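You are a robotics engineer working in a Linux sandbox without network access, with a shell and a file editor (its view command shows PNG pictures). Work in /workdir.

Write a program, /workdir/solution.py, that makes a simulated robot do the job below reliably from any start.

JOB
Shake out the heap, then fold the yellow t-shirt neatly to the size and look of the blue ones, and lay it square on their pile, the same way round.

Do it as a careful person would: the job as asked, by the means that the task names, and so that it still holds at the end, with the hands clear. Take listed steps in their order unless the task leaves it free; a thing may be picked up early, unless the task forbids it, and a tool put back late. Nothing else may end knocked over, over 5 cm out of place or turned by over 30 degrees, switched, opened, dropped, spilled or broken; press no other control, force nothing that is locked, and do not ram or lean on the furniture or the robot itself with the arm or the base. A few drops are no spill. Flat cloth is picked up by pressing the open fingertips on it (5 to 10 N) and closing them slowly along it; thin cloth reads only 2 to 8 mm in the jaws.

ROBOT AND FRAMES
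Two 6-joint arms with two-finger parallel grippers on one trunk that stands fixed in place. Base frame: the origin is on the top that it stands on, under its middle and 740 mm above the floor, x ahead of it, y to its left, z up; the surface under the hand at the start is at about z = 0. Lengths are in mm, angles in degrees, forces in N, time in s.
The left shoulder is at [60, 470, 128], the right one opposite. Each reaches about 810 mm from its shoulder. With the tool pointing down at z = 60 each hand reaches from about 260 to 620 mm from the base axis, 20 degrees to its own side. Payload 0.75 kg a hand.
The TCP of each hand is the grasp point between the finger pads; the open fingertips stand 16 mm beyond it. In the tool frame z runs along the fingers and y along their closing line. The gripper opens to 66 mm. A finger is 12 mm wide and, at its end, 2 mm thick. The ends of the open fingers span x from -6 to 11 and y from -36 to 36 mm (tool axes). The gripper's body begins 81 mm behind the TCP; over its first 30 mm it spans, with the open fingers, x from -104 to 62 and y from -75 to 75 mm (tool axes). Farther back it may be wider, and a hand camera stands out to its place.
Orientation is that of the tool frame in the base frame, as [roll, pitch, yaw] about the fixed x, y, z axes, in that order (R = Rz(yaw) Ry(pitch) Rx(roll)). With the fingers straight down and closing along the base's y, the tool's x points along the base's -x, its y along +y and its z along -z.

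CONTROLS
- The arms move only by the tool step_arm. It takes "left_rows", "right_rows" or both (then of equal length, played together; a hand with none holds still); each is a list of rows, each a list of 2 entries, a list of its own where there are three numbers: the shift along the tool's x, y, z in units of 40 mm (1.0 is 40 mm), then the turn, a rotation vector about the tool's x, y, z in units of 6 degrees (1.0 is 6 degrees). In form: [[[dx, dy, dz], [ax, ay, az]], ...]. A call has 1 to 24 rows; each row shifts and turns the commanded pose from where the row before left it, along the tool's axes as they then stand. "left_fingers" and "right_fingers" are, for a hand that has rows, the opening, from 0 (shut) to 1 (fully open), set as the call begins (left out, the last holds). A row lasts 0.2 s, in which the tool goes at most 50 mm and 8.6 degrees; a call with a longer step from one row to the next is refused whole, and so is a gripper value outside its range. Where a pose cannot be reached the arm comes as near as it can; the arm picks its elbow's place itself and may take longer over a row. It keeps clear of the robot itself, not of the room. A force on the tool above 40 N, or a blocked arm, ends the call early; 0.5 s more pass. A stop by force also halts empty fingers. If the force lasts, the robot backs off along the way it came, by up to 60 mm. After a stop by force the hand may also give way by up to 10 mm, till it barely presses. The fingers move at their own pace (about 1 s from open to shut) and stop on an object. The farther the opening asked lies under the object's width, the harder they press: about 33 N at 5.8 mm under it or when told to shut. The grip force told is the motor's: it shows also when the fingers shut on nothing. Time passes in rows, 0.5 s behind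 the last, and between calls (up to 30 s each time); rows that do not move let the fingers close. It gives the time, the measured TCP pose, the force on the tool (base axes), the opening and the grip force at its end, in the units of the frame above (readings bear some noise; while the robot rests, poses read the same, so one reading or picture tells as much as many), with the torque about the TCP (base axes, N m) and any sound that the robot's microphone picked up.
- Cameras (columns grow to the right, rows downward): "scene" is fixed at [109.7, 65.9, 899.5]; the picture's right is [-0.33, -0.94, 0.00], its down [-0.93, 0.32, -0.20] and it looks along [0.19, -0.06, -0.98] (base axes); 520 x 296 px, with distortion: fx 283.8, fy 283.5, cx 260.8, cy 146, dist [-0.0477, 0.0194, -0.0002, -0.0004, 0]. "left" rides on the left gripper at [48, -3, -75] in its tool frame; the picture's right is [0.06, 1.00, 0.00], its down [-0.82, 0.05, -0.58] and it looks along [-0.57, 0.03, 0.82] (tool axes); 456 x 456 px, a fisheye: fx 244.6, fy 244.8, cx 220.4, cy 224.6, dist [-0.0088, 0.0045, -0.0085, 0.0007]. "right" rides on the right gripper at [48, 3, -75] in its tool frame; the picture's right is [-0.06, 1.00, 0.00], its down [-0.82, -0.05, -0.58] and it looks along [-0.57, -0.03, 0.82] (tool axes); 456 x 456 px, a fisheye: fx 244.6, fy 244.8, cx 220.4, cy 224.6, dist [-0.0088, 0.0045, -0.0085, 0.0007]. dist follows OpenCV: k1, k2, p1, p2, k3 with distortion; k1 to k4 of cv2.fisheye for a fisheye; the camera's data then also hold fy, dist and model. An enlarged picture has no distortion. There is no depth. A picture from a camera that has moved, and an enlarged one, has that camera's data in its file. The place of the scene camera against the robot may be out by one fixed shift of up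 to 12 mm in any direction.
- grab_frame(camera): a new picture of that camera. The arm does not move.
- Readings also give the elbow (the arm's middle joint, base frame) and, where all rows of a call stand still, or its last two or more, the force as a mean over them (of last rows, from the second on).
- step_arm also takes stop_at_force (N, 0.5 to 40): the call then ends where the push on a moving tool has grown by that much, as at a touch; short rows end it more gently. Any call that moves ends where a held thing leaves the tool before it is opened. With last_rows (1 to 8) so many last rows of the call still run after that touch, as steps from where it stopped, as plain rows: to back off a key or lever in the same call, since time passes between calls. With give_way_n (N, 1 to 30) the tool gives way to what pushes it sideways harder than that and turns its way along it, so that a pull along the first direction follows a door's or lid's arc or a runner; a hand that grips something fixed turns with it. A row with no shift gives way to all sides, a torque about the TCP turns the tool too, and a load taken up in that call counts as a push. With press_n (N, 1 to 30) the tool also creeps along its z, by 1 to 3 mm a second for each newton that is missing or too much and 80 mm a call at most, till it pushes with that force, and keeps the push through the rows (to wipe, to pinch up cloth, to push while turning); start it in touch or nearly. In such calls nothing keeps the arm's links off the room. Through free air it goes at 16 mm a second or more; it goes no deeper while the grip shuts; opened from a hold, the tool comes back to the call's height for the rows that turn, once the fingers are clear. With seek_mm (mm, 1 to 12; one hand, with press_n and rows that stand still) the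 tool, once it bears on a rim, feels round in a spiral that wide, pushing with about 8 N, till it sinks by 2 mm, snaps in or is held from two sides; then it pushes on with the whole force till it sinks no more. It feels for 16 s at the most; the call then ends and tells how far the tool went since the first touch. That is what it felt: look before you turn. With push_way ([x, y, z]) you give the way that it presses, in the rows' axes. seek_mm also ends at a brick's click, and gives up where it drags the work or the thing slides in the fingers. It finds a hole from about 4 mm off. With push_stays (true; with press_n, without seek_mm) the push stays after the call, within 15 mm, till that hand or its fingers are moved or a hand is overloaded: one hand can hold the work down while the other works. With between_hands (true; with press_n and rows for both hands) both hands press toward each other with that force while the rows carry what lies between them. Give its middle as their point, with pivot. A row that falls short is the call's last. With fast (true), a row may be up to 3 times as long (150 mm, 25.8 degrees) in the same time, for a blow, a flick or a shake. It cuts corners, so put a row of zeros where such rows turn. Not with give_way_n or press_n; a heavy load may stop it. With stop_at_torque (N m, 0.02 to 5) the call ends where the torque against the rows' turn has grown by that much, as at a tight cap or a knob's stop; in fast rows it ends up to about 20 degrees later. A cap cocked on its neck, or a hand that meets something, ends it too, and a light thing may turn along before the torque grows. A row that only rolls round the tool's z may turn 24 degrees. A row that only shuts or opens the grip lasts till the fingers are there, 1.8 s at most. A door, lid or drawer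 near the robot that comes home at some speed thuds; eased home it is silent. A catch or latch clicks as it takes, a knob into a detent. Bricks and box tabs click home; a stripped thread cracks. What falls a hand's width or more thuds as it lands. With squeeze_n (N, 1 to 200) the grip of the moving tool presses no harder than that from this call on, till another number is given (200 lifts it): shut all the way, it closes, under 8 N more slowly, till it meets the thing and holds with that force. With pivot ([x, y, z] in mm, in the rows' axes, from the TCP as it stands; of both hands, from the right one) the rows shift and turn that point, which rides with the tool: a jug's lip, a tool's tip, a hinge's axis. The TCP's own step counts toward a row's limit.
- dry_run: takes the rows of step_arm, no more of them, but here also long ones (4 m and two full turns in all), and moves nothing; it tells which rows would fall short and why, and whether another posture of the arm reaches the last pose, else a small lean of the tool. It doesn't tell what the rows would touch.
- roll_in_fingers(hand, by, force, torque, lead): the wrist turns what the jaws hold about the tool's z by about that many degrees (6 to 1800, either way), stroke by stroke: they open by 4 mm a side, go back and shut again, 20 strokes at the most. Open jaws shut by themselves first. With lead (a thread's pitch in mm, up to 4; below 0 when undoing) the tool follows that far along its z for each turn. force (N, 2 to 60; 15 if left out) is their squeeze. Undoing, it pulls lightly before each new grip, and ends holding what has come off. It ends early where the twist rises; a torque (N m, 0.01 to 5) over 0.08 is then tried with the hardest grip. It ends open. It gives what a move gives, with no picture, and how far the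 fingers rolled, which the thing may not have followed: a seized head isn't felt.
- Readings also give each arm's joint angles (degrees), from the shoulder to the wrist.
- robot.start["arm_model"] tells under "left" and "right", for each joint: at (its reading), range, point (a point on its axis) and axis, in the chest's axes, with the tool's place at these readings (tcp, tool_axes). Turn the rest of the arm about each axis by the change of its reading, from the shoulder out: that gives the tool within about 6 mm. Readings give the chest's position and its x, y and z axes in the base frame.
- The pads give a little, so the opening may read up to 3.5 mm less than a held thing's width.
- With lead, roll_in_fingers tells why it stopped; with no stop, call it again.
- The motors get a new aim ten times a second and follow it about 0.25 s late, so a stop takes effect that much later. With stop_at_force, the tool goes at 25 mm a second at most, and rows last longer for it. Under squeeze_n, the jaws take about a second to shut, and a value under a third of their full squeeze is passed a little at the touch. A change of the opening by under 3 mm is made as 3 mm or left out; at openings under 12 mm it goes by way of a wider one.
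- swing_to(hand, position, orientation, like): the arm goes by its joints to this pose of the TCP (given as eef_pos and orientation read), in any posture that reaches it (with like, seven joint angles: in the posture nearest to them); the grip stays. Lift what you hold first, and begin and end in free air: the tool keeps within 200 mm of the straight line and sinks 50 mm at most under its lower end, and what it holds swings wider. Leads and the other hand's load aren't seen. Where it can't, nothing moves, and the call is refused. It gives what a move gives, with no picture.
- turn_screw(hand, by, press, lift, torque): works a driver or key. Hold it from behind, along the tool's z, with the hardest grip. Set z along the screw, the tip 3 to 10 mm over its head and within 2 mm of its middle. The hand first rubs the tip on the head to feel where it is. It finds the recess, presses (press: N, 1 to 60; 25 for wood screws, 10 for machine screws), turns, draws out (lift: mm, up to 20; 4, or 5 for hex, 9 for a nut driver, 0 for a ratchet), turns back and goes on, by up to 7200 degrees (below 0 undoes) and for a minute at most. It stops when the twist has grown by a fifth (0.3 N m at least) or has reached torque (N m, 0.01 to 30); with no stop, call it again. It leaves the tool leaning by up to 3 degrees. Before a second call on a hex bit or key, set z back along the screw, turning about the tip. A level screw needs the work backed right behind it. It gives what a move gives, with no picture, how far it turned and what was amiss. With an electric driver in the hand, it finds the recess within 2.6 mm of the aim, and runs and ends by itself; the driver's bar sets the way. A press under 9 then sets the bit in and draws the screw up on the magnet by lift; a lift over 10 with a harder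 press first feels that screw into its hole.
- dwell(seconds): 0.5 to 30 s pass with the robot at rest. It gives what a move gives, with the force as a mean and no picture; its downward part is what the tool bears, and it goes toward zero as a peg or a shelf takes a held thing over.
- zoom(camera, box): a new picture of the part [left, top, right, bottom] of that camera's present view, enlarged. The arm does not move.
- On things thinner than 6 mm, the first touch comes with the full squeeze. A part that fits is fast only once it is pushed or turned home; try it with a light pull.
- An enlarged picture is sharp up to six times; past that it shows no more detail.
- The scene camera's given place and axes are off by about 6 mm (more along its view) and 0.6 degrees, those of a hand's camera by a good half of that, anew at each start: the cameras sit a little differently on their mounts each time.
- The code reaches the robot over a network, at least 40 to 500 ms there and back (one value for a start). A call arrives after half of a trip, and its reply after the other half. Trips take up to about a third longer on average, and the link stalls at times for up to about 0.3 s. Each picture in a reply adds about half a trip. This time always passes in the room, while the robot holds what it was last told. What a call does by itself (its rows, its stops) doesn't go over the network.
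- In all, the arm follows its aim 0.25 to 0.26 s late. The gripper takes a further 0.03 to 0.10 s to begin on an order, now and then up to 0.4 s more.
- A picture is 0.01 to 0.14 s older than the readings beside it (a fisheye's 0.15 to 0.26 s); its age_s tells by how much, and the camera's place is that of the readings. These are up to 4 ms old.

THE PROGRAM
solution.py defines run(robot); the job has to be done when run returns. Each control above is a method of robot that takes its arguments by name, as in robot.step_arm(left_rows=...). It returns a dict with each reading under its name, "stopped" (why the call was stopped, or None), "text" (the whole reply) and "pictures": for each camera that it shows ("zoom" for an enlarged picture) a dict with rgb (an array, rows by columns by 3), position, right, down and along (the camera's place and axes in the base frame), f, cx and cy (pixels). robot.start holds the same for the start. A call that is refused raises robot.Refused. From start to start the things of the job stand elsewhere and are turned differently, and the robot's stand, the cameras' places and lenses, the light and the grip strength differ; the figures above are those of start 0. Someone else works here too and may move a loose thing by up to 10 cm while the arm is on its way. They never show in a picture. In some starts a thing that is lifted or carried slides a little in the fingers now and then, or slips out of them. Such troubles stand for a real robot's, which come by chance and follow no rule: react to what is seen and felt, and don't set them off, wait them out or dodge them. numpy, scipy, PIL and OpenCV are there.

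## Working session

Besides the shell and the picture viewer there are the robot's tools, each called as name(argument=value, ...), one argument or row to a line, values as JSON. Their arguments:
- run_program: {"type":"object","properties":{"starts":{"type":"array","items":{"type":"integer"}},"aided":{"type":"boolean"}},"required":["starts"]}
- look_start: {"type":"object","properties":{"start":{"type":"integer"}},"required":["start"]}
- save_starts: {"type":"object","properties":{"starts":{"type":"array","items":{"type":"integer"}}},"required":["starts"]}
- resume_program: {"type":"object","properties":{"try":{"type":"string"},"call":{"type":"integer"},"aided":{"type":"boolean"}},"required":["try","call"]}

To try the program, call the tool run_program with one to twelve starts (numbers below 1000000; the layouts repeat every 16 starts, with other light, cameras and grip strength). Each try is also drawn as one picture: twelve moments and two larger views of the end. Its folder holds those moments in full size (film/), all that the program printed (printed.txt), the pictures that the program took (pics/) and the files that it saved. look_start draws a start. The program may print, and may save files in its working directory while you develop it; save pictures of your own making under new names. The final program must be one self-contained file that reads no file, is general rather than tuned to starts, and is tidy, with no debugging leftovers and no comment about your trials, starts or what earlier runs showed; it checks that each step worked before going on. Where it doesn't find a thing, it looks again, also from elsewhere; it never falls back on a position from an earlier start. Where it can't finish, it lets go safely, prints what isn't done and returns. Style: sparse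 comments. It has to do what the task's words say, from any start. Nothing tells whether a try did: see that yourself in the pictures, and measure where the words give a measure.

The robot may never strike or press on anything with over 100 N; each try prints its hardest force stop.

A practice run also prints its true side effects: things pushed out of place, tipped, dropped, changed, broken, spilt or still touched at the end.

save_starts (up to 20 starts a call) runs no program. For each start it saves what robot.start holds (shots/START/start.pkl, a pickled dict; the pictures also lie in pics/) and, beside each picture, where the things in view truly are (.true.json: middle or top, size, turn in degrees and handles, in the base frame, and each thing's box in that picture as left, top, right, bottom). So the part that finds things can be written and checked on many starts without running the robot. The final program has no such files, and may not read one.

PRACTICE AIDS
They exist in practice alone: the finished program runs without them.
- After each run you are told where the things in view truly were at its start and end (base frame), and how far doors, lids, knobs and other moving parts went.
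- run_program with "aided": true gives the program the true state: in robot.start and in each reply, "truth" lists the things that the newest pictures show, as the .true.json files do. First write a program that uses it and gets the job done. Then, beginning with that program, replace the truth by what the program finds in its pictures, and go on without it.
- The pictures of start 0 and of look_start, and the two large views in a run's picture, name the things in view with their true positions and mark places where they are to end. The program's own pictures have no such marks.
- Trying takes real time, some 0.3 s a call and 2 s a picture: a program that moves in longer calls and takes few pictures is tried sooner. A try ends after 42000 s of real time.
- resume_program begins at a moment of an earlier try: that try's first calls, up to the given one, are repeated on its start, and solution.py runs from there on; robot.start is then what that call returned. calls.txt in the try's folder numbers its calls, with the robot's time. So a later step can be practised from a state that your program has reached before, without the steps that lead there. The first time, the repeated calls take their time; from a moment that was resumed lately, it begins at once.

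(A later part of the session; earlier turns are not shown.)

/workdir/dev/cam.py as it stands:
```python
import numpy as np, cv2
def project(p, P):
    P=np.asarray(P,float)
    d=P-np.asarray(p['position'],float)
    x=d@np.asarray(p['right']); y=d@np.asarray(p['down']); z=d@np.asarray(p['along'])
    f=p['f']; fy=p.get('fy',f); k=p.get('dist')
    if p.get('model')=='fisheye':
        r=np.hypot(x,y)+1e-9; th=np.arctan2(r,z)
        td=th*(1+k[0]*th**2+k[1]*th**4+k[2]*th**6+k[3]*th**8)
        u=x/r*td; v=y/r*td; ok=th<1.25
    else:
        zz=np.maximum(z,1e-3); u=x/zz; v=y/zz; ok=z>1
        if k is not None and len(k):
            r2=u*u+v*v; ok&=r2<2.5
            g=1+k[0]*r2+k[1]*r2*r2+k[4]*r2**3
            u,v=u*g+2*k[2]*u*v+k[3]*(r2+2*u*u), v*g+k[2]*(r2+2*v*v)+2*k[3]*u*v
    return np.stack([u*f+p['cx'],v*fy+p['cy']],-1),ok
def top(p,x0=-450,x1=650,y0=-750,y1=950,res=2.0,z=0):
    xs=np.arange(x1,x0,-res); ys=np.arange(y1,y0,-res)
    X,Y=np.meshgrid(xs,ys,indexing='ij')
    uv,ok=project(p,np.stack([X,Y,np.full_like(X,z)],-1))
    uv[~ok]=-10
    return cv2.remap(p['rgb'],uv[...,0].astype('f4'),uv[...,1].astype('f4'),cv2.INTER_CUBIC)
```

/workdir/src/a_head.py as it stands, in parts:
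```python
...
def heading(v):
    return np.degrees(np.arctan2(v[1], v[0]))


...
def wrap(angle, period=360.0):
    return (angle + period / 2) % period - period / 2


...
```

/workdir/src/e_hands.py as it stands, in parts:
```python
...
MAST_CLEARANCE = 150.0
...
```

```bash
cd /workdir && cat src/c_view.py src/d_shirt.py src/e_hands.py
```

```text
# ---------------------------------------------------------------- pictures

CELL = 2.0
WORK_AREA = (-80, 600, -320, 560)


def project(picture, points):
    """Pixels of base-frame points, and whether each lies in the picture."""
    d = np.asarray(points, float) - np.asarray(picture["position"])
    x, y, z = (d @ np.asarray(picture[axis]) for axis in ("right", "down", "along"))
    k = picture.get("dist")
    if picture.get("model") == "fisheye":
        r = np.hypot(x, y) + 1e-9
        angle = np.arctan2(r, z)
        scale = angle * np.polyval([*k[::-1], 1], angle ** 2) / r
        u, v, seen = x * scale, y * scale, angle < 0.98
    else:
        u, v = x / np.maximum(z, 1), y / np.maximum(z, 1)
        r2 = u * u + v * v
        seen = r2 < 2.5
        if k is not None and len(k):
            scale = 1 + k[0] * r2 + k[1] * r2 ** 2 + k[4] * r2 ** 3
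            u, v = (u * scale + 2 * k[2] * u * v + k[3] * (r2 + 2 * u * u),
                    v * scale + k[2] * (r2 + 2 * v * v) + 2 * k[3] * u * v)
    u, v = u * picture["f"] + picture["cx"], v * picture.get("fy", picture["f"]) + picture["cy"]
    rows, columns = picture["rgb"].shape[:2]
    return u, v, seen & (u > 1) & (v > 1) & (u < columns - 2) & (v < rows - 2)


def largest_part(mask):
    labels, count = ndimage.label(mask)
    if not count:
        return mask
    return ndimage.binary_fill_holes(labels == np.bincount(labels[mask]).argmax())


class TopView:
    """A picture laid onto a level plane; cell (i, j) lies at origin + CELL * (i, j)."""

    def __init__(self, picture, area=WORK_AREA, height=4.0):
        self.origin = np.array([area[0], area[2]], float)
        x, y = np.meshgrid(np.arange(area[0], area[1], CELL), np.arange(area[2], area[3], CELL), indexing="ij")
        self.places = np.stack([x, y], axis=-1)
        self.points = np.dstack([x, y, np.full_like(x, height)])
        u, v, self.seen = project(picture, self.points)
        self.rgb = cv2.remap(picture["rgb"], u.astype("f4"), v.astype("f4"), cv2.INTER_LINEAR)
        self.rgb[~self.seen] = 0

    def colour(self, hues, saturation):
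        hue, sat, value = cv2.split(cv2.cvtColor(cv2.GaussianBlur(self.rgb, (3, 3), 0), cv2.COLOR_RGB2HSV))
        return (hue >= hues[0]) & (hue <= hues[1]) & (sat > saturation) & (value > 35) & self.seen

    def yellow(self):
        return largest_part(self.colour((13, 32), 112) | self.red())

    def red(self):
        return self.colour((0, 8), 110) | self.colour((172, 180), 110)

    def blue(self):
        return largest_part(self.colour((98, 118), 75))

    def at(self, image, places, outside=0.0):
        cells = (np.asarray(places, float) - self.origin) / CELL
        return ndimage.map_coordinates(image.astype("f4"), np.moveaxis(cells, -1, 0), order=1, cval=outside)


def hand_view(picture, pose, area, height):
    """The top view from a hand's camera, without what the fingers hide."""
    view = TopView(picture, area, height)
    tcp, turn = pose
    camera = turn.inv().apply(np.asarray(picture["position"]) - tcp)
    rays = (view.points - tcp) @ turn.as_matrix() - camera
    x, y, _ = np.moveaxis(camera + rays * (TCP_TO_TIP - camera[2]) / np.maximum(rays[..., 2:], 1), -1, 0)
    view.seen &= x > 15 - 0.3 * np.maximum(np.abs(y) - 30, 0)
    return view


# ---------------------------------------------------------------- the shirt's shape

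# Half of the flat shirt's outline as (across, down from the collar's tips).
HALF = np.array([(0, 16), (30, 11), (52, 0), (74, 18), (132, 45), (190, 80), (242, 120), (201, 188), (160, 180),
                 (157, 437)], float)
OUTLINE = np.vstack([HALF[1:], HALF[::-1] * (-1, 1)])
SLEEVE_TIP, HEM_CORNER, PRINT = HALF[6], HALF[9], np.array([0.0, 110.0])


def clip_polygon(polygon, heights):
    """The part of a polygon whose corners' heights are below zero."""
    after, next_heights = np.roll(polygon, -1, axis=0), np.roll(heights, -1)
    cuts = polygon + (after - polygon) * (heights / (heights - next_heights + 1e-9))[:, None]
    keep = np.stack([heights <= 0, heights * next_heights < 0], axis=1)
    return np.stack([polygon, cuts], axis=1)[keep]


class Lie:
    """How the shirt lies: the place and heading of its middle, and one straight fold or none."""

    MIDDLE = np.array([0.0, 220.0])

    def __init__(self, x, y, angle, fold_angle=0.0, fold_distance=1000.0):
        self.values = np.array([x, y, angle, fold_angle, fold_distance])
        self.middle = self.values[:2]
        self.across, self.down = along(angle - 90), along(angle)
        self.normal = along(fold_angle)
        self.fit = 0.0

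    def beyond_fold(self, points):
        return (np.asarray(points, float) - self.MIDDLE) @ self.normal - self.values[4]

    def place(self, points):
        """Where points of the flat shirt lie on the table."""
        points = np.asarray(points, float)
        folded = points - self.MIDDLE - 2 * np.maximum(self.beyond_fold(points), 0)[..., None] * self.normal
        return self.middle + folded @ np.array([self.across, self.down])

    def locate(self, places):
        """Where places on the table lie on the shirt's unfolded part."""
        return (np.asarray(places, float) - self.middle) @ np.array([self.across, self.down]).T + self.MIDDLE

    def parts(self):
        heights = self.beyond_fold(OUTLINE)
        return [self.place(p) for p in (clip_polygon(OUTLINE, heights), clip_polygon(OUTLINE, -heights)) if len(p) > 2]

    def draw(self, shape, origin, cell):
        image = np.zeros(shape, "u1")
        for part in self.parts():
            cv2.fillPoly(image, [((part - origin) / cell * 16)[:, ::-1].round().astype("i4")], 1, shift=4)
        return image > 0


def fit_lie(view, cloth, folded):
    """The lie whose outline covers the seen cloth best; its fit is the shared area over the joint one."""
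    centre = view.places[cloth].mean(0)

    def overlap(lie, step):
        drawn = lie.draw(cloth[::step, ::step].shape, view.origin, CELL * step) & view.seen[::step, ::step]
        real = cloth[::step, ::step]
        return np.count_nonzero(drawn & real) / np.count_nonzero(drawn | real)

    folds = [(a, d) for a in range(0, 360, 12) for d in (0, 25, 50, 80, 110, 140)] if folded else [()]
    angles = np.arange(0, 360, 8)
    turns = np.array([(along(a - 90), along(a)) for a in angles])
    known = ndimage.uniform_filter(np.where(view.seen, cloth, 0.5), 5)
    guesses = []
    for fold in folds:
        points = np.argwhere(Lie(0, 0, 90, *fold).draw((56, 56), -420, 15)) * 15.0 - 420
        middle = points.mean(0)
        shared = view.at(known, centre + (points - middle) @ turns).sum(1) * 15 ** 2
        best = shared.argmax()
        joint = len(points) * 15 ** 2 + cloth.sum() * CELL ** 2 - shared[best]
        guesses += [(shared[i] / joint, [*centre - middle @ turns[i], angles[i], *fold])
                    for i in ([best] if folded else np.argsort(-shared)[:10])]

    def refine(values, step, rounds):
        steps = np.vstack([np.zeros(len(values)), np.diag([14, 14, 5, 6, 12][:len(values)])]) * step / 3
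        found = optimize.minimize(lambda v: -overlap(Lie(*v), step), values, method="Nelder-Mead",
                                  options={"initial_simplex": values + steps, "maxfev": rounds})
        return -found.fun, found.x

    ranked = sorted(guesses, key=lambda g: -g[0])[:14]
    ranked = sorted((refine(np.array(v), 3, 110) for _, v in ranked), key=lambda g: -g[0])[:3]
    fit, values = max((refine(v, 1, 160) for _, v in ranked), key=lambda g: g[0])
    lie = Lie(*values)
    lie.fit = fit
    return lie


# ---------------------------------------------------------------- handling cloth

OPENING = 0.6
PRESS = 6.0
HOVER = 34.0
MAST_CLEARANCE = 150.0


def grip_yaw(hand, place, wanted):
    """The yaw nearest to the wanted one at which both fingertips lie level and the hand clears the mast."""
    out = float(bearing(hand, place))
    if least_lean(hand, [*place, 8.0])[0] > 3:
        return out
    if np.linalg.norm(place) < MAST_CLEARANCE - 25:
        wanted = heading(place)
    return out + wrap(wanted - out, 180)


def register(seen_by_hand, scene, cloth, place):
    """The shift that lays the hand's view of the cloth on the scene camera's, and how well they then agree."""
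    span = 24
    weight = np.exp(-np.sum((seen_by_hand.places - place) ** 2, axis=-1) / (2 * 60.0 ** 2)) * seen_by_hand.seen
    patch = (np.where(seen_by_hand.yellow(), 1, -1) * weight).astype("f4")
    cells = np.moveaxis(np.indices(np.add(patch.shape, 2 * span)), 0, -1) - span
    known = scene.at(np.where(cloth, 1, -1) * scene.seen, seen_by_hand.origin + CELL * cells)
    score = cv2.matchTemplate(known, patch, cv2.TM_CCORR)
    shifts = CELL * (np.moveaxis(np.indices(score.shape), 0, -1) - span)
    best = np.unravel_index((score - 0.4 * np.sum(shifts ** 2, axis=-1)).argmax(), score.shape)
    possible = cv2.matchTemplate(np.abs(known), np.abs(patch), cv2.TM_CCORR)[best]
    return shifts[best], score[best] / (possible + 1)


class Handler:
    """Looks at the shirt, pinches it and lays it out."""

    def __init__(self, robot):
        self.robot = robot
        self.arms = Arms(robot)
        self.scene = self.cloth = None
        self.whole = robot.grab_frame(camera="scene")["pictures"]["scene"]
        for hand in HANDS:
            self.arms.offset[hand][2] = 3.0

    def look(self):
        """Take an enlarged scene picture of the work area."""
        u, v, _ = project(self.whole, [(x, y, 0) for x in (-30, 560) for y in (-230, 430)])
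        rows, columns = self.whole["rgb"].shape[:2]
        box = np.clip([u.min(), v.min(), u.max(), v.max()], 0, [columns, rows] * 2).astype(int).tolist()
        self.scene = TopView(self.robot.zoom(camera="scene", box=box)["pictures"]["zoom"])
        self.cloth = self.scene.yellow()
        if self.cloth.sum() * CELL ** 2 < 6000:
            raise Setback("the yellow shirt is not in sight")
        return self.scene.places[self.cloth]

    def hand_look(self, hand, area, height):
        picture = dict(self.robot.grab_frame(camera=hand)["pictures"][hand])
        picture["position"] = np.asarray(picture["position"]) - self.arms.offset[hand]
        tcp, turn = self.arms.pose(hand)
        return hand_view(picture, (tcp - self.arms.offset[hand], turn), area, height)

    def inside(self, place, depth=17.0):
        """The place that lies so deep in the cloth from its outline nearest to the given place."""
        points = self.scene.places[self.cloth]
        edge = points[np.linalg.norm(points - place, axis=1).argmin()]
        return edge + depth * unit(points[np.linalg.norm(points - edge, axis=1) < 45].mean(0) - edge)

    def sight(self, hand, place, height):
        """Correct the hand's offset by what its camera sees around the place."""
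        view = self.hand_look(hand, (place[0] - 130, place[0] + 130, place[1] - 130, place[1] + 130), height)
        shift, agreement = register(view, self.scene, self.cloth, place)
        log("sight", hand, place.round(), shift, round(agreement, 3), self.arms.offset[hand].round(1), view=view)
        if agreement > 0.85:
            self.arms.offset[hand][:2] -= shift
        return agreement

    def pinch(self, grips, opening=OPENING, height=0.0, travel=100.0):
        """Pinch the cloth; grips gives each hand's place and wanted yaw."""
        arms, ways, yaws = self.arms, {}, {}
        for hand, (place, wanted) in grips.items():
            yaws[hand] = grip_yaw(hand, place, wanted)
            behind = place + 20 * along(yaws[hand])
            x, y, z = arms.tip(hand)
            ways[hand] = [(x, y, max(z, travel - 30)), (*behind, travel), (*behind, HOVER + height)]
        arms.move(ways, yaws, opening, rest=1)
        for hand, (place, _) in grips.items():
            self.sight(hand, place, 4.0 + height)
        lag = {h: arms.tip(h, True) - arms.tip(h) for h in grips}
        arms.move({h: [(*grips[h][0] + lag[h][:2], 24 + height), (*grips[h][0] + lag[h][:2], 9 + height)]
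                   for h in grips}, pace=25)
        self.press(list(grips))
        if not height:
            for hand in grips:
                arms.offset[hand][2] += np.clip(arms.tip(hand)[2], -8, 8) / 2
        self.close(list(grips))
        empty = [h for h in grips if arms.width(h) < 1.0]
        if empty:
            raise Setback(f"the {empty[0]} hand caught no cloth")

    def close(self, hands):
        command = self.arms.command
        self.arms.play({h: [(command[h][0] - (0, 0, 2), command[h][1])] * 4 for h in hands}, 0.0)

    def press(self, hands):
        arms = self.arms
        for rows in (4, 3, 3, 4):
            before = {h: arms.tip(h)[2] for h in hands}
            arms.stay(hands, rows, press_n=PRESS)
            if all(arms.readings[h + "_force"][2] > 8 or before[h] - arms.tip(h)[2] < 2 for h in hands):
                return

    def release(self, hands=HANDS):
        self.arms.stay(hands, 3, OPENING)

    def trail(self, place, shake=True):
        """Hang the shirt from one place, shake it and draw it out straight; the left hand keeps hold."""
        arms = self.arms
        centre = self.scene.places[self.cloth].mean(0)
        self.pinch({"left": (place, heading(place - centre))}, travel=140)
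        arms.move({"left": [(*place, 130), (230, -60, 420), (190, -115, 540)]}, {"left": -78.0})
        if shake:
            arms.shake(["left"], (130, 40, -25))
        arms.move({"left": [(260, 70, 380), (330, 260, 170), (390, 390, 70), (425, 470, 35)]}, {"left": -20.0})

    def spread(self, ends, yaws, shake=True):
        """Hang the shirt between both hands, shake it and draw it flat toward the robot, to the given ends."""
        arms = self.arms
        rise = (ends["right"][0] - ends["left"][0]) / 2
        near = (ends["right"][0] + ends["left"][0]) / 2

        def way(*stations):
            return {h: [(x + (ends[h][0] - near) * (1 - up), ends[h][1], z + sign * rise * up)
                        for x, z, up in stations] for h, sign in zip(HANDS, (1, -1))}

        lift = way((470, 300, 0.7), (515, 440, 1))
        for hand in HANDS:
            lift[hand].insert(0, arms.tip(hand) + (0, 0, 70))
        arms.move(lift, yaws)
        if shake:
            arms.shake(HANDS, (-120, 0, -20))
        arms.move(way((500, 370, 1), (400, 240, 0.8), (near + 190, 120, 0.4), (near + 100, 50, 0.1),
                      (near + 45, 22, 0), (near, 12, 0)))

    def turn_over(self, targets, arch=0.72):
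        """Carry what the hands hold over an arch to the targets."""
        ways = {}
        for hand, target in targets.items():
            start = self.arms.tip(hand)[:2]
            radius = distance(start, target) / 2
            ways[hand] = [(*start + (target - start) * part, 16 + radius * arch * high)
                          for part, high in ((0.1, 0.5), (0.35, 1), (0.62, 1), (0.87, 0.52), (1, 0))]
        self.arms.move(ways, pace=36)
```

```bash
cd /workdir && cat dev/build.sh dev/devlog.py dev/xc.py dev/x1.py dev/x2.py
```

```text
#!/bin/bash
cd /workdir; cat src/a_head.py dev/devlog.py src/[b-y]_*.py dev/xc.py dev/$1.py > solution.py
import os,time,pickle
_LOG=open('log.txt','a'); _N=[0]; _REC=[]
START=int(os.getcwd().split('start')[-1])
def log(*a,view=None,marks=()):
    if view is not None:
        _N[0]+=1; im=view.rgb[...,::-1].copy(); im[~view.seen]//=3; k=2 if im.shape[0]<200 else 1
        im=cv2.resize(im,None,fx=k,fy=k)
        for m in marks:
            q=((np.atleast_2d(m)[:,:2]-view.origin)/CELL*k)[:,::-1].round().astype(int)
            if len(q)==1: cv2.circle(im,tuple(q[0].tolist()),3,(255,0,0),-1)
            else: cv2.polylines(im,[q],True,(255,0,0),1)
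        cv2.imwrite(f'v{_N[0]:02d}_{a[0]}.png',im[::-1,::-1]); a=(f'<v{_N[0]:02d}>',)+a
    _LOG.write(' '.join(str(x) for x in a)+'\n'); _LOG.flush()
class Spy:
    def __init__(s,robot):
        s.robot=robot; s.start=robot.start; s.Refused=robot.Refused; s.n=0; s.truth=robot.start.get('truth'); s.t0=time.time(); s.last=dict(robot.start)
    def __getattr__(s,name):
        f=getattr(s.robot,name)
        def call(**k):
            t=time.time(); r=f(**k); s.n+=1
            if r.get('truth'): s.truth=r['truth']
            if name=='step_arm':
                s.last=r; hs=[h for h in HANDS if h+'_rows' in k]
                o=f"  [{s.n} t={r['time_s']} +{time.time()-t:.0f}] {len(k[hs[0]+'_rows'])}r {'P' if 'press_n' in k else ''}{'F' if k.get('fast') else ''}"
                for h in hs: o+=f" {h[0].upper()}{np.round(r[h+'_eef_pos']).astype(int)} F{np.round(r[h+'_force']).astype(int)} w{r[h+'_grip_width']} g{r.get(h+'_grip_force')}"
                log(o, r['stopped'] or '')
            elif r.get('pictures'):
                _REC.append(dict(n=s.n,name=name,k=k,pic=next(iter(r['pictures'].values())),truth=r.get('truth'),v=_N[0],read={a:b for a,b in s.last.items() if 'eef' in a or 'orient' in a}))
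                pickle.dump(_REC,open('rec.pkl','wb'))
            return r
        return call
    def yellow(s):
        return next((t for t in s.truth or [] if 'yellow' in t['name']),None)
    def tell(s):
        t=s.yellow()
        if t: log('    truth',{k:np.array(t[k]).astype(int if k!='lies_open' else float).tolist() for k in ('own_corners','neck','lies_open','top_z','corners') if k in t})
def see(H,tag,polys=()):
    P=H.look(); log(tag,'area',int(len(P)*4/100),view=H.scene,marks=polys); H.robot.tell(); return P
def begin(robot,offsets):
    H=Handler(Spy(robot))
    for h,o in zip(HANDS,offsets): H.arms.offset[h]=np.array(o,float)
    return H
def edge_along(H,start,way):
    t=np.arange(0,300,1.); inside=H.scene.at(H.cloth,start+t[:,None]*way)>.5
    return start+way*t[np.argmin(inside)]
def true_pile(H):
    pile=max((t for t in H.robot.truth if 'blue' in t['name']),key=lambda t:t['centre'][2]); return np.array(pile['centre'][:2]),along(pile['yaw']-90)
def pile_view(H,pc,n):
    A=H.arms; A.move({'right':[A.tip('right')+(0,0,70),(*(pc+n*40),270)]},{'right':heading(n)},fingers=1.,rest=1)
    log('pile',pc,n,view=H.hand_look('right',(pc[0]-190,pc[0]+190,pc[1]-190,pc[1]+190),50)); H.robot.tell()
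PC,PN=np.array([323.,-369]),along(-18)
XC,YC=255.,330.
def at(u,v): return np.array([XC-u,YC-v])
def see(H,tag):
    P=H.look(); t=H.robot.yellow(); log(tag,'area',int(len(P)*4/100),view=H.scene,marks=[c for c in t['own_corners']]); H.robot.tell(); return P
def protrusion(H):
    m=H.cloth.astype('u1'); k=cv2.getStructuringElement(cv2.MORPH_ELLIPSE,(45,45))
    core=cv2.morphologyEx(m,cv2.MORPH_OPEN,k)>0
    d=ndimage.distance_transform_edt(~core)*H.cloth*(np.linalg.norm(H.scene.places,axis=-1)>105)
    return H.scene.places[np.unravel_index(d.argmax(),d.shape)]
def far_end(H,P,frm):
    return H.inside(P[np.linalg.norm(P-frm[:2],axis=1).argmax()])
def diagonal(H):
    A=H.arms; P=see(H,'rope'); a=A.tip('left'); e=far_end(H,P,a); L=min(distance(a,e),505); log('length',distance(a,e))
    a0=heading(a[:2]-e); H.pinch({'right':(e,a0)})
    dx=max(0,min(130,(L-400)*1.4)); ends={'right':np.array([110,-120.]),'left':np.array([110+dx,-120+np.sqrt(L*L-dx*dx)])}
    H.spread(ends,{'left':-60.,'right':70.}); H.release(); A.park()
def exposed(H,c):
    d=ndimage.distance_transform_edt(H.cloth)*CELL
    return H.scene.at(d,np.array([c[:2]]))[0]<16 and c[2]<25
def side(H,S,K,shake):
    A=H.arms; a0=heading(S-K); ends={'left':at(228,125),'right':at(146,428)}; a1=heading(ends['left']-ends['right'])
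    H.pinch({'left':(S,a0-a1-90),'right':(K,a0-a1+90)})
    yaws={h:np.clip(A.yaw[h]+wrap(a1-a0),*r) for h,r in (('left',(-150,40)),('right',(-40,150)))}
    H.spread(ends,yaws,shake); H.release(); A.park()
def unfold(H):
    A=H.arms; A.park(); see(H,'heap')
    H.trail(H.inside(protrusion(H))); P=see(H,'rope'); e=far_end(H,P,A.tip('left')); H.release(['left'])
    H.trail(e,False); diagonal(H)
def flatten(H):
    A=H.arms; lays=0
    for cycle in range(6):
        try:
            P=see(H,'laid'); t=H.robot.yellow(); C=np.array(t['own_corners'],float); c=C[:,:2]
            back=np.sum(c[:,0]*np.roll(c[:,1],-1)-c[:,1]*np.roll(c[:,0],-1))<0
            if lays and back and t['lies_open']>=0.9: return True
            for s,k in ((2,1),(3,0)):
                if exposed(H,C[s]) and exposed(H,C[k]) and C[s,1]>C[k,1]+40 and distance(C[s],C[k])>180:
                    log('side',s); side(H,H.inside(c[s]),H.inside(c[k]),t['lies_open']<.8); lays+=1; break
            else:
                s=max((2,3),key=lambda s:exposed(H,C[s])*1000+C[s,0]); log('sleeve',s,exposed(H,C[s]))
                H.trail(H.inside(c[s]) if exposed(H,C[s]) else H.inside(protrusion(H)),False); diagonal(H)
        except Setback as e:
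            log('SETBACK',e); H.release(); A.park()
def folds(H):
    A=H.arms; t=H.robot.yellow(); c=np.array(t['own_corners'])[:,:2]; N=np.array(t['neck'][:2]); v=unit((c[0]+c[1])/2-N); u=np.array([v[1],-v[0]]); O=N-17*v
    E=90; k=8; a=heading(u)
    for sg,s,h in ((1,2,1),(-1,3,0)):
        S=H.inside(c[s],20); K=H.inside(c[h],20); H.pinch({'left':(S,a+90),'right':(K,a+90)})
        to=lambda p:p-sg*u*(2*(sg*(p-O)@u-E)-k)
        H.turn_over({'left':to(S),'right':to(K)}); H.release(); A.park(); see(H,'side')
    P=H.scene.places[H.cloth]; pu=(P-O)@u; pv=(P-O)@v; um=np.median(pu); mid=np.abs(pu-um)<15; v0,v1=pv[mid].min(),pv[mid].max(); log('strip',np.percentile(pu,[1,99]),v0,v1)
    collar=START%2==0
    G=O+u*um+v*(v0+16 if collar else v1-16); T=O+u*um+v*(v1-33 if collar else v0+10)
    H.pinch({'left':(G,a+(90 if START%4<2 else 0))}); H.turn_over({'left':T}); H.release(['left']); A.park(); P=see(H,'half')
    pu=(P-O)@u; pv=(P-O)@v; um=np.median(pu); mid=np.abs(pu-um)<40; log('pack',np.percentile(pu,[1,99]),pv.min(),pv.max())
    G=O+u*um+v*(pv[mid].min()+18 if collar else pv[mid].max()-18)
    pile=max((t for t in H.robot.start['truth'] if 'blue' in t['name']),key=lambda t:t['centre'][2]); n=along(pile['yaw']-90); pc=np.array(pile['centre'][:2])
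    H.pinch({'right':(G,a+(90 if START%8<4 else 0))},opening=.75,height=6)
    turn=wrap(heading(n)-heading(-v)); y=A.yaw['right']+turn
    A.move({'right':[(*(G+(v*50 if collar else -v*50)),110),(*(G+(v*120 if collar else -v*120)),260)]})
    A.move({'right':[(*(pc-n*125),290)]},{'right':y}); H.robot.grab_frame(camera='scene')
    A.move({'right':[(*(pc-n*105),258),(*(pc-n*45),232),(*(pc+n*20),175),(*(pc+n*70),110),(*(pc+n*96),56)]},pace=36); H.release(['right'])
    A.move({'right':[(*(pc+n*96),130),(*(pc+n*60),260)]},{'right':heading(n)},rest=1)
    log('pile',pile,view=H.hand_look('right',(pc[0]-190,pc[0]+190,pc[1]-190,pc[1]+190),45)); H.robot.tell()
def run(robot):
    H=Handler(Spy(robot))
    if START%3==1: H.close=lambda hands:(H.arms.stay(hands,5,0.,press_n=PRESS))
    if START%3==2: H.close=lambda hands:H.arms.play({h:[(H.arms.command[h][0]-[0,0,2],H.arms.command[h][1])]*3 for h in hands},0.)
    try: unfold(H)
    except Setback as e: log('SETBACK',e); H.release(); H.arms.park()
    if flatten(H) or 'mock' in os.getcwd():
        try: folds(H)
        except Setback as e: log('SETBACK',e); H.release(); H.arms.park()
def side_fold(H,L,sg,E=91):
    A=H.arms; u=L.across*sg; a=heading(u)
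    S=H.inside(L.place(SLEEVE_TIP*(sg,1)),11); K=edge_along(H,L.place([sg*100,420]),u)-u*8
    H.pinch({'left':(S,a+90),'right':(K,a+90)},opening=.4)
    def to(p):
        d=sg*L.locate(p)[0]; return p-u*(d-(2*E-(d-13)+6))
    H.turn_over({'left':to(S),'right':to(K)}); H.release(); A.park(); see(H,'side')
def run(robot):
    H=begin(robot,[(0,3,3.9),(9,-7,2.6)]); A=H.arms
    H.look(); L=fit_lie(H.scene,H.cloth,False); see(H,'flat',L.parts()); log(L.values,L.fit)
    near=1 if L.across[0]<0 else -1
    side_fold(H,L,near); side_fold(H,L,-near)
    v=L.down; P=H.scene.places[H.cloth]; q=L.locate(P); log('strip',np.percentile(q[:,0],[1,99]),q[:,1].min(),q[:,1].max())
    um=np.median(q[q[:,1]>370,0]); G=edge_along(H,L.place([um,350]),v)-v*8; vg=L.locate(G)[1]-13
    H.pinch({'left':(G,heading(v)+90)},opening=.4)
    F=q[:,1].min()+238
    H.turn_over({'left':L.place([np.median(q[q[:,1]<200,0]),2*F-vg+14])},arch=.8); H.release(['left']); A.park(); P=see(H,'half')
    q=L.locate(P); log('pack',np.percentile(q[:,0],[1,99]),q[:,1].min(),q[:,1].max())
    G=edge_along(H,L.place([np.median(q[:,0]),150]),v)-v*8
    H.pinch({'right':(G,heading(v)+90)},opening=.6,height=4)
    pc,n=PC,PN; turn=wrap(heading(n)-heading(-v)); y=A.yaw['right']+turn
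    A.move({'right':[(*(G-v*30),100),(*(G-v*90),200),(*(G-v*150),270)]})
    A.move({'right':[(*(pc-n*125),290)]},{'right':y}); H.robot.grab_frame(camera='scene')
    A.move({'right':[(*(pc-n*105),258),(*(pc-n*45),232),(*(pc+n*20),175),(*(pc+n*70),110),(*(pc+n*96),56)]},pace=36); H.release(['right'])
    pile_view(H,pc,n)
```

resume_program(
  try="runs/014_start12",
  call=43,
  aided=true,
)

```text
start 12: the program crashed; ended at 116 s after 4 calls; force stops 0; side effects: none; picture: runs/015_start12/film.png
truly, at the start (base frame, mm): yellow t-shirt middle [224.0, 17.0, 32.0], its own corners (two of the hem, then the upper outer ends) [[220.0, 96.0, 1.0], [228.0, 24.0, 1.0], [126.0, -32.0, 1.0], [301.0, 72.0, 1.0]], the middle of its top edge [202.0, -67.0, 5.0], 21% lying open; folded blue t-shirt middle [323.0, -369.0, 31.0], turned 72.0 degrees; folded blue t-shirt middle [313.0, -370.0, 10.0], turned 69.0 degrees
truly, at the end (base frame, mm): yellow t-shirt middle [203.0, 87.0, 4.0], its own corners (two of the hem, then the upper outer ends) [[325.0, -154.0, 7.0], [104.0, -104.0, 16.0], [41.0, 222.0, 18.0], [447.0, 161.0, 1.0]], the middle of its top edge [223.0, 279.0, 2.0], 89% lying open; folded blue t-shirt middle [323.0, -369.0, 31.0], turned 72.0 degrees; folded blue t-shirt middle [313.0, -370.0, 10.0], turned 69.0 degrees
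Traceback (most recent call last):
  File "solution.py", line 550, in run
    side_fold(H,L,near); side_fold(H,L,-near)
    ~~~~~~~~~^^^^^^^^^^
  File "solution.py", line 542, in side_fold
    H.pinch({'left':(S,a+90),'right':(K,a+90)},opening=.4)
    ~~~~~~~^^^^^^^^^^^^^^^^^^^^^^^^^^^^^^^^^^^^^^^^^^^^^^^
  File "solution.py", line 455, in pinch
    arms.move(ways, yaws, opening, rest=1)
    ~~~~~~~~~^^^^^^^^^^^^^^^^^^^^^^^^^^^^^
  File "solution.py", line 188, in move
    self.play(poses, fingers, **options)
    ~~~~~~~~~^^^^^^^^^^^^^^^^^^^^^^^^^^^
  File "solution.py", line 145, in play
    raise Setback(trouble)
<run_path>.Setback: right hand out of reach, approached as far as the arm can
```

```bash
cd /workdir && cat runs/015_start12/log.txt && cat runs/015_start12/printed.txt | tail -20; cat dev/vs.py dev/rv.py; ls runs/015_start12
```

```text
<v01> flat area 1343
    truth {'own_corners': [[325, -154, 7], [104, -104, 16], [41, 222, 18], [447, 161, 1]], 'neck': [223, 279, 2], 'lies_open': 0.89, 'top_z': 28, 'corners': [[456, 152, 6], [8, 231, 9], [65, -113, 9], [325, -154, 7]]}
[ 201.11329243   77.7975701   261.29921991    0.         1000.        ] 0.9167421808496032
  [4 t=115.5 +2] 13r  L[ 23 199  54] F[0 0 1] w26.8 g0.1 R[ 69 -96  60] F[0 0 3] w26.2 g0.0 
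Traceback (most recent call last):
  File "solution.py", line 550, in run
    side_fold(H,L,near); side_fold(H,L,-near)
    ~~~~~~~~~^^^^^^^^^^
  File "solution.py", line 542, in side_fold
    H.pinch({'left':(S,a+90),'right':(K,a+90)},opening=.4)
    ~~~~~~~^^^^^^^^^^^^^^^^^^^^^^^^^^^^^^^^^^^^^^^^^^^^^^^
  File "solution.py", line 455, in pinch
    arms.move(ways, yaws, opening, rest=1)
    ~~~~~~~~~^^^^^^^^^^^^^^^^^^^^^^^^^^^^^
  File "solution.py", line 188, in move
    self.play(poses, fingers, **options)
    ~~~~~~~~~^^^^^^^^^^^^^^^^^^^^^^^^^^^
  File "solution.py", line 145, in play
    raise Setback(trouble)
<run_path>.Setback: right hand out of reach, approached as far as the arm can
import sys,glob,cv2,numpy as np,os,re
# usage: vs.py run [starts|all] [regex] [height]
run=sys.argv[1]
if run=='last': run=sorted(glob.glob('/workdir/runs/*'))[-1].split('/')[-1][:3]
ds=sorted(glob.glob('/workdir/runs/%03d_*'%int(run)),key=lambda d:int(d.split('start')[-1]))
if len(sys.argv)>2 and sys.argv[2]!='all': ds=[d for d in ds if d.split('start')[-1] in sys.argv[2].split(',')]
pat=sys.argv[3] if len(sys.argv)>3 else '.'; h=int(sys.argv[4]) if len(sys.argv)>4 else 260
sl=sys.argv[5] if len(sys.argv)>5 else ':'
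W=1990; rows=[]; row=[]; w=0
for d in ds:
    fs=[f for f in sorted(glob.glob(d+'/v[0-9]*.png')) if re.search(pat,os.path.basename(f))]; fs=eval('fs[%s]'%sl)
    for f in fs:
        im=cv2.imread(f)
        if im.shape[:2]==(340,440): im=im[15:315,25:395]
        im=cv2.resize(im,(int(im.shape[1]*h/im.shape[0]),h),interpolation=cv2.INTER_AREA)
        cv2.putText(im,d.split('start')[-1]+' '+os.path.basename(f)[1:-4],(3,13),0,0.45,(0,0,255),1,cv2.LINE_AA)
        if w+im.shape[1]>W: rows.append(row); row=[]; w=0
        row.append(im); w+=im.shape[1]
    if len(sys.argv)>6 and row: rows.append(row); row=[]; w=0
if row: rows.append(row)
rows=[np.hstack(r) for r in rows]; W=max(r.shape[1] for r in rows)
im=np.vstack([np.pad(r,((0,2),(0,W-r.shape[1]),(0,0))) for r in rows]); cv2.imwrite('/workdir/tmp/m.png',im); print(im.shape)
import sys,pickle,glob,cv2,numpy as np
sys.path.insert(0,'/workdir/dev')
from cam import top
# usage: rv.py "run:start:v,v ..." [area] [res]   (v = number of the logged view)
def rec(run,s): return pickle.load(open(glob.glob('/workdir/runs/%03d_start%s'%(int(run),s))[0]+'/rec.pkl','rb'))
if __name__=='__main__':
    area=eval(sys.argv[2]) if len(sys.argv)>2 else (-20,530,-200,380); res=float(sys.argv[3]) if len(sys.argv)>3 else 1.2
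    ims=[]
    for it in sys.argv[1].split():
        run,s,vs=it.split(':'); R=rec(run,s)
        for v in vs.split(','):
            r=[r for r in R if r['v']==int(v)-1][-1]; im=top(r['pic'],*area,res,5)[...,::-1].copy()
            for x in range(0,600,100): cv2.putText(im,str(x),(2,int((area[1]-x)/res)),0,.35,(0,100,0))
            for y in range(-500,600,100): cv2.putText(im,'|'+str(y),(int((area[3]-y)/res),im.shape[0]-4),0,.35,(0,100,0))
            cv2.putText(im,f'{s}/{v}',(40,14),0,.5,(0,0,255)); ims.append(im)
    n=min(len(ims),max(1,1995//ims[0].shape[1])); ims+=[ims[0]*0]*(-len(ims)%n)
    cv2.imwrite('/workdir/tmp/m.png',np.vstack([np.hstack(ims[i:i+n]) for i in range(0,len(ims),n)]))
calls.txt
film
film.png
log.txt
pics
printed.txt
rec.pkl
solution.py
v01_flat.png
```

```bash
cd /workdir && python3 - <<'E'
import re
s=open('src/e_hands.py').read()
old=s[s.index("    if np.linalg.norm(place) < MAST_CLEARANCE - 25:"):s.index("def register")]
new='''    if np.linalg.norm(place) < MAST_CLEARANCE:
        wanted = heading(place) + wrap(wanted - heading(place), 180)
        return out + np.clip(wrap(wanted - out), -150, 150)
    return out + wrap(wanted - out, 180)


'''
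s=s.replace(old,new).replace("MAST_CLEARANCE = 150.0","MAST_CLEARANCE = 165.0")
open('src/e_hands.py','w').write(s)
E
dev/build.sh x2; python3 dev/vs.py 15 all . 400
```

```text
(402, 493, 3)
```

resume_program(
  try="runs/014_start12",
  call=43,
  aided=true,
)

```text
start 12: the program ran to its end; ended at 201 s after 48 calls; force stops 0; side effects: none; picture: runs/016_start12/film.png
truly, at the start (base frame, mm): yellow t-shirt middle [224.0, 17.0, 32.0], its own corners (two of the hem, then the upper outer ends) [[220.0, 96.0, 1.0], [228.0, 24.0, 1.0], [126.0, -32.0, 1.0], [301.0, 72.0, 1.0]], the middle of its top edge [202.0, -67.0, 5.0], 21% lying open; folded blue t-shirt middle [323.0, -369.0, 31.0], turned 72.0 degrees; folded blue t-shirt middle [313.0, -370.0, 10.0], turned 69.0 degrees
truly, at the end (base frame, mm): yellow t-shirt middle [270.0, -254.0, 43.0], its own corners (two of the hem, then the upper outer ends) [[276.0, -333.0, 66.0], [323.0, -361.0, 43.0], [214.0, -196.0, 15.0], [230.0, -188.0, 28.0]], the middle of its top edge [230.0, -130.0, 2.0], 27% lying open; folded blue t-shirt middle [323.0, -369.0, 31.0], turned 72.0 degrees; folded blue t-shirt middle [313.0, -370.0, 10.0], turned 69.0 degrees
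```

```bash
cd /workdir && cat runs/016_start12/log.txt && python3 dev/vs.py 16 all 'flat|side|half|pile' 400
```

```text
<v01> flat area 1343
    truth {'own_corners': [[325, -154, 7], [104, -104, 16], [41, 222, 18], [447, 161, 1]], 'neck': [223, 279, 2], 'lies_open': 0.89, 'top_z': 28, 'corners': [[456, 152, 6], [8, 231, 9], [65, -113, 9], [325, -154, 7]]}
[ 199.15697476   77.04866931  263.07979091    0.         1000.        ] 0.9180714952501235
  [4 t=118.0 +5] 24r  L[ 25 195  93] F[0 0 2] w26.8 g0.1 R[  71 -133   92] F[0 0 3] w26.2 g0.0 
  [5 t=119.5 +1] 3r  L[ 24 194  54] F[0 0 2] w26.8 g0.1 R[  71 -133   54] F[0 1 2] w26.2 g0.0 
<v02> sight left [ 17. 209.] [ 2. -2.] 0.995 [0.  3.  3.9]
<v03> sight right [  67. -108.] [-4. -8.] 0.989 [ 9.  -7.   2.6]
  [8 t=122.0 +4] 2r  L[ 17 213  28] F[ 1 -1  2] w26.8 g0.0 R[  76 -112   25] F[ 0 -5  0] w26.2 g0.1 
  [9 t=123.8 +13] 4r P L[ 16 212  22] F[ 2  2 13] w26.9 g0.3 R[  76 -108   19] F[-1 -3  7] w26.2 g0.1 
  [10 t=125.3 +11] 3r P L[ 16 213  22] F[ 0 -1  6] w26.9 g0.1 R[  76 -107   19] F[-1 -2  8] w26.3 g0.4 
  [11 t=127.1 +17] 4r  L[ 17 213  22] F[ 1  2 13] w5.8 g7.3 R[  79 -105   19] F[ 1 -2 10] w2.8 g32.8 
  [12 t=129.5 +25] 8r  L[202 192  38] F[-2  2  0] w2.9 g33.5 R[  97 -110   27] F[-1  5  0] w2.6 g33.0 
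  [13 t=131.4 +15] 3r  L[202 191  36] F[-2  4 -1] w39.9 g0.1 R[  97 -110   27] F[-1  2  0] w39.6 g0.1 
  [14 t=137.2 +14] 24r  L[258 474 182] F[-4 -1 -3] w39.9 g0.1 R[ 265 -462  212] F[-2  0 -3] w39.6 g0.0 
  [15 t=138.5 +1] 2r  L[265 502 187] F[-2 -1 -2] w39.9 g0.0 R[ 283 -496  222] F[-4  0 -2] w39.6 g0.1 
<v04> side area 1136
    truth {'own_corners': [[316, -154, 9], [116, -103, 21], [225, 209, 8], [446, 161, 3]], 'neck': [221, 281, 2], 'lies_open': 0.76, 'top_z': 38, 'corners': [[455, 151, 8], [132, 282, 10], [72, -113, 8], [316, -154, 9]]}
  [17 t=142.4 +3] 12r  L[431 130  55] F[ 1 -1  2] w26.9 g0.0 R[ 329 -118   49] F[0 0 2] w26.6 g0.1 
<v05> sight left [437. 148.] [-2.  2.] 0.987 [-2.   5.   4.8]
<v06> sight right [ 309. -138.] [6. 8.] 0.992 [13.   1.   2.9]
  [20 t=145.0 +4] 2r  L[436 151  28] F[ 1 -1  2] w26.9 g0.2 R[ 311 -142   19] F[3 6 1] w26.6 g0.1 
  [21 t=147.3 +20] 4r P L[437 150  20] F[-1  1  8] w26.0 g0.2 R[ 312 -141   18] F[ 1  2 10] w26.8 g0.3 
  [22 t=148.9 +19] 4r  L[438 149  20] F[ 2 -2  9] w3.9 g4.9 R[ 312 -139   18] F[-1  2  9] w2.3 g33.0 
  [23 t=151.8 +26] 10r  L[186 181  36] F[2 0 2] w1.8 g33.0 R[ 249 -140   27] F[3 2 1] w2.3 g33.1 
  [24 t=153.7 +17] 3r  L[184 181  35] F[0 1 1] w39.8 g0.0 R[ 248 -140   27] F[2 3 2] w39.3 g0.0 
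  [25 t=156.5 +12] 10r  L[265 502 185] F[-3  0 -2] w39.8 g0.1 R[ 274 -508  220] F[-3  1 -3] w39.3 g0.1 
<v07> side area 842
    truth {'own_corners': [[246, -153, 15], [116, -111, 16], [228, 204, 5], [206, 195, 26]], 'neck': [233, 279, 2], 'lies_open': 0.57, 'top_z': 43, 'corners': [[316, 259, 10], [143, 284, 9], [71, -116, 9], [283, -147, 3]]}
strip [-95.74825092 104.88010276] 7.178320375041579 449.6777722900697
  [27 t=161.3 +3] 17r  L[ 179 -142   48] F[ 0 -1  2] w26.8 g0.0 
<v08> sight left [ 176. -130.] [-6. -2.] 0.953 [0.  3.  4.5]
  [29 t=163.3 +3] 2r  L[ 178 -121   23] F[0 3 4] w26.9 g0.1 
  [30 t=165.0 +10] 4r P L[ 179 -122   23] F[-1  3  6] w26.8 g0.0 
  [31 t=166.7 +12] 4r  L[ 178 -124   23] F[ 0 -1  7] w1.9 g23.9 
  [32 t=170.4 +26] 14r  L[216 211  38] F[ 1 -2  2] w1.9 g23.9 
  [33 t=172.2 +18] 3r  L[216 213  37] F[ 0 -1  4] w39.9 g0.2 
  [34 t=174.9 +16] 9r  L[271 506 186] F[-4 -1 -2] w39.9 g0.1 
<v09> half area 546
    truth {'own_corners': [[222, 89, 22], [175, 75, 26], [227, 212, 5], [207, 202, 21]], 'neck': [233, 286, 2], 'lies_open': 0.37, 'top_z': 54, 'corners': [[317, 267, 8], [144, 292, 9], [98, 77, 24], [221, -50, 13]]}
pack [-88.67120501 102.0413724 ] -1.004372857540801 351.01392774956986
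  [36 t=179.0 +2] 13r  R[211 -42  52] F[1 0 2] w39.3 g0.0 
<v10> sight right [182. -33.] [ 2. -2.] 0.994 [ 7.  -7.   2.6]
  [38 t=180.8 +3] 2r  R[188 -39  28] F[1 1 2] w39.3 g0.0 
  [39 t=182.4 +13] 4r P R[188 -38  18] F[1 1 6] w39.2 g0.0 
  [40 t=183.9 +12] 3r P R[188 -37  18] F[1 0 9] w39.0 g0.0 
  [41 t=185.6 +14] 4r  R[189 -34  18] F[ 0  0 11] w2.2 g32.7 
  [42 t=188.1 +25] 8r  R[204 104 260] F[ 1  1 -3] w2.2 g32.7 
  [43 t=191.9 +37] 14r  R[ 206 -331  306] F[2 4 3] w2.0 g33.2 
  [45 t=195.4 +42] 10r  R[ 414 -401   73] F[0 1 1] w2.0 g33.0 
  [46 t=197.5 +25] 3r  R[ 415 -402   72] F[0 0 2] w40.0 g0.1 
  [47 t=200.7 +14] 12r  R[ 366 -386  279] F[ 0 -2 -4] w66.0 g0.2 
<v11> pile [ 323. -369.] [ 0.95105652 -0.30901699]
    truth {'own_corners': [[276, -333, 66], [323, -361, 43], [214, -196, 15], [230, -188, 28]], 'neck': [230, -130, 2], 'lies_open': 0.27, 'top_z': 84, 'corners': [[416, -430, 44], [205, -89, 11], [183, -98, 2], [406, -433, 49]]}
(804, 1972, 3)
```

View /workdir/tmp/m.png

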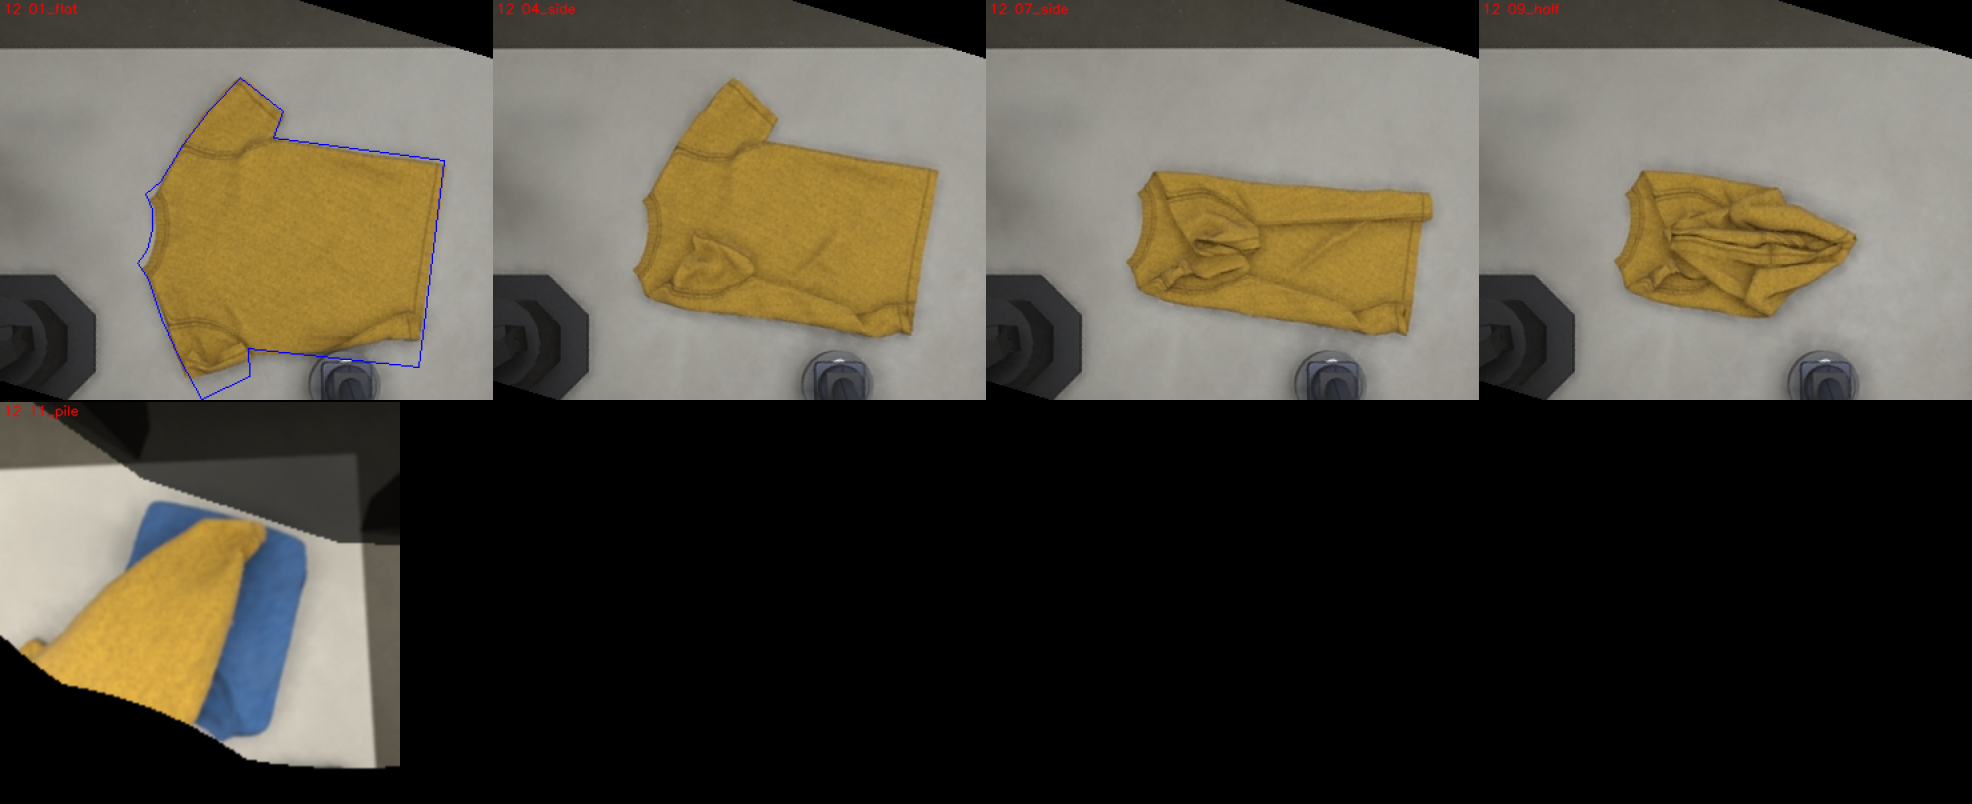

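```bash
cd /workdir && grep -v '^  \[' runs/014_start12/log.txt | grep -v sight | tail -14; python3 dev/vs.py 14 12 'laid|side|half|pile' 390 -5: ; cp tmp/m.png tmp/m1.png; ls runs/014_start12/film runs/016_start12/film
```

```text
    truth {'own_corners': [[106, -112, 10], [404, -97, 2], [458, 222, 4], [29, 220, 11]], 'neck': [237, 216, 2], 'lies_open': 0.85, 'top_z': 37, 'corners': [[404, -97, 2], [463, 226, 7], [17, 225, 20], [98, -117, 8]]}
side 2
<v16> laid area 1408
    truth {'own_corners': [[372, -119, 11], [99, -113, 15], [8, 203, 14], [481, 199, 2]], 'neck': [238, 286, 4], 'lies_open': 0.93, 'top_z': 31, 'corners': [[372, -119, 11], [481, 199, 2], [8, 212, 15], [82, -124, 11]]}
<v19> side area 1044
    truth {'own_corners': [[363, -128, 12], [158, -117, 23], [237, 203, 14], [474, 192, 2]], 'neck': [232, 281, 2], 'lies_open': 0.69, 'top_z': 44, 'corners': [[361, -131, 2], [474, 192, 2], [155, 276, 17], [162, -133, 15]]}
<v22> side area 704
    truth {'own_corners': [[337, -132, 2], [162, -119, 19], [251, 197, 14], [231, 193, 27]], 'neck': [248, 279, 2], 'lies_open': 0.47, 'top_z': 40, 'corners': [[339, -132, 13], [300, 293, 5], [170, 275, 16], [153, -115, 14]]}
strip [-85.92371161  79.98104045] 28.900267394405464 445.07878682792153
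<v24> half area 398
    truth {'own_corners': [[327, -173, 2], [143, -126, 25], [247, -36, 17], [247, 3, 4]], 'neck': [230, -92, 25], 'lies_open': 0.28, 'top_z': 69, 'corners': [[327, 36, 25], [164, 61, 12], [145, -149, 14], [331, -173, 13]]}
pack [-85.90567713  95.29106778] 245.05777905389516 486.60534700426274
<v26> pile {'name': 'folded blue t-shirt', 'centre': [323.0, -369.0, 31.0], 'size': [189.0, 229.0, 21.0], 'yaw': 72.0, 'tilt': 0, 'foot_top_z': [21.0, 42.0]}
    truth {'own_corners': [[188, -360, 57], [256, -312, 66], [357, -374, 68], [387, -389, 51]], 'neck': [299, -337, 66], 'lies_open': 0.26, 'top_z': 102, 'corners': [[478, -342, 56], [276, -257, 46], [189, -369, 53], [390, -475, 60]]}
(784, 1924, 3)
runs/014_start12/film:
00_0s.png
01_20s.png
02_37s.png
03_51s.png
04_71s.png
05_96s.png
06_121s.png
07_146s.png
08_174s.png
09_196s.png
10_236s.png
11_258s.png

runs/016_start12/film:
00_107s.png
01_111s.png
02_118s.png
03_125s.png
04_137s.png
05_145s.png
06_154s.png
07_163s.png
08_172s.png
09_182s.png
10_192s.png
11_201s.png
```

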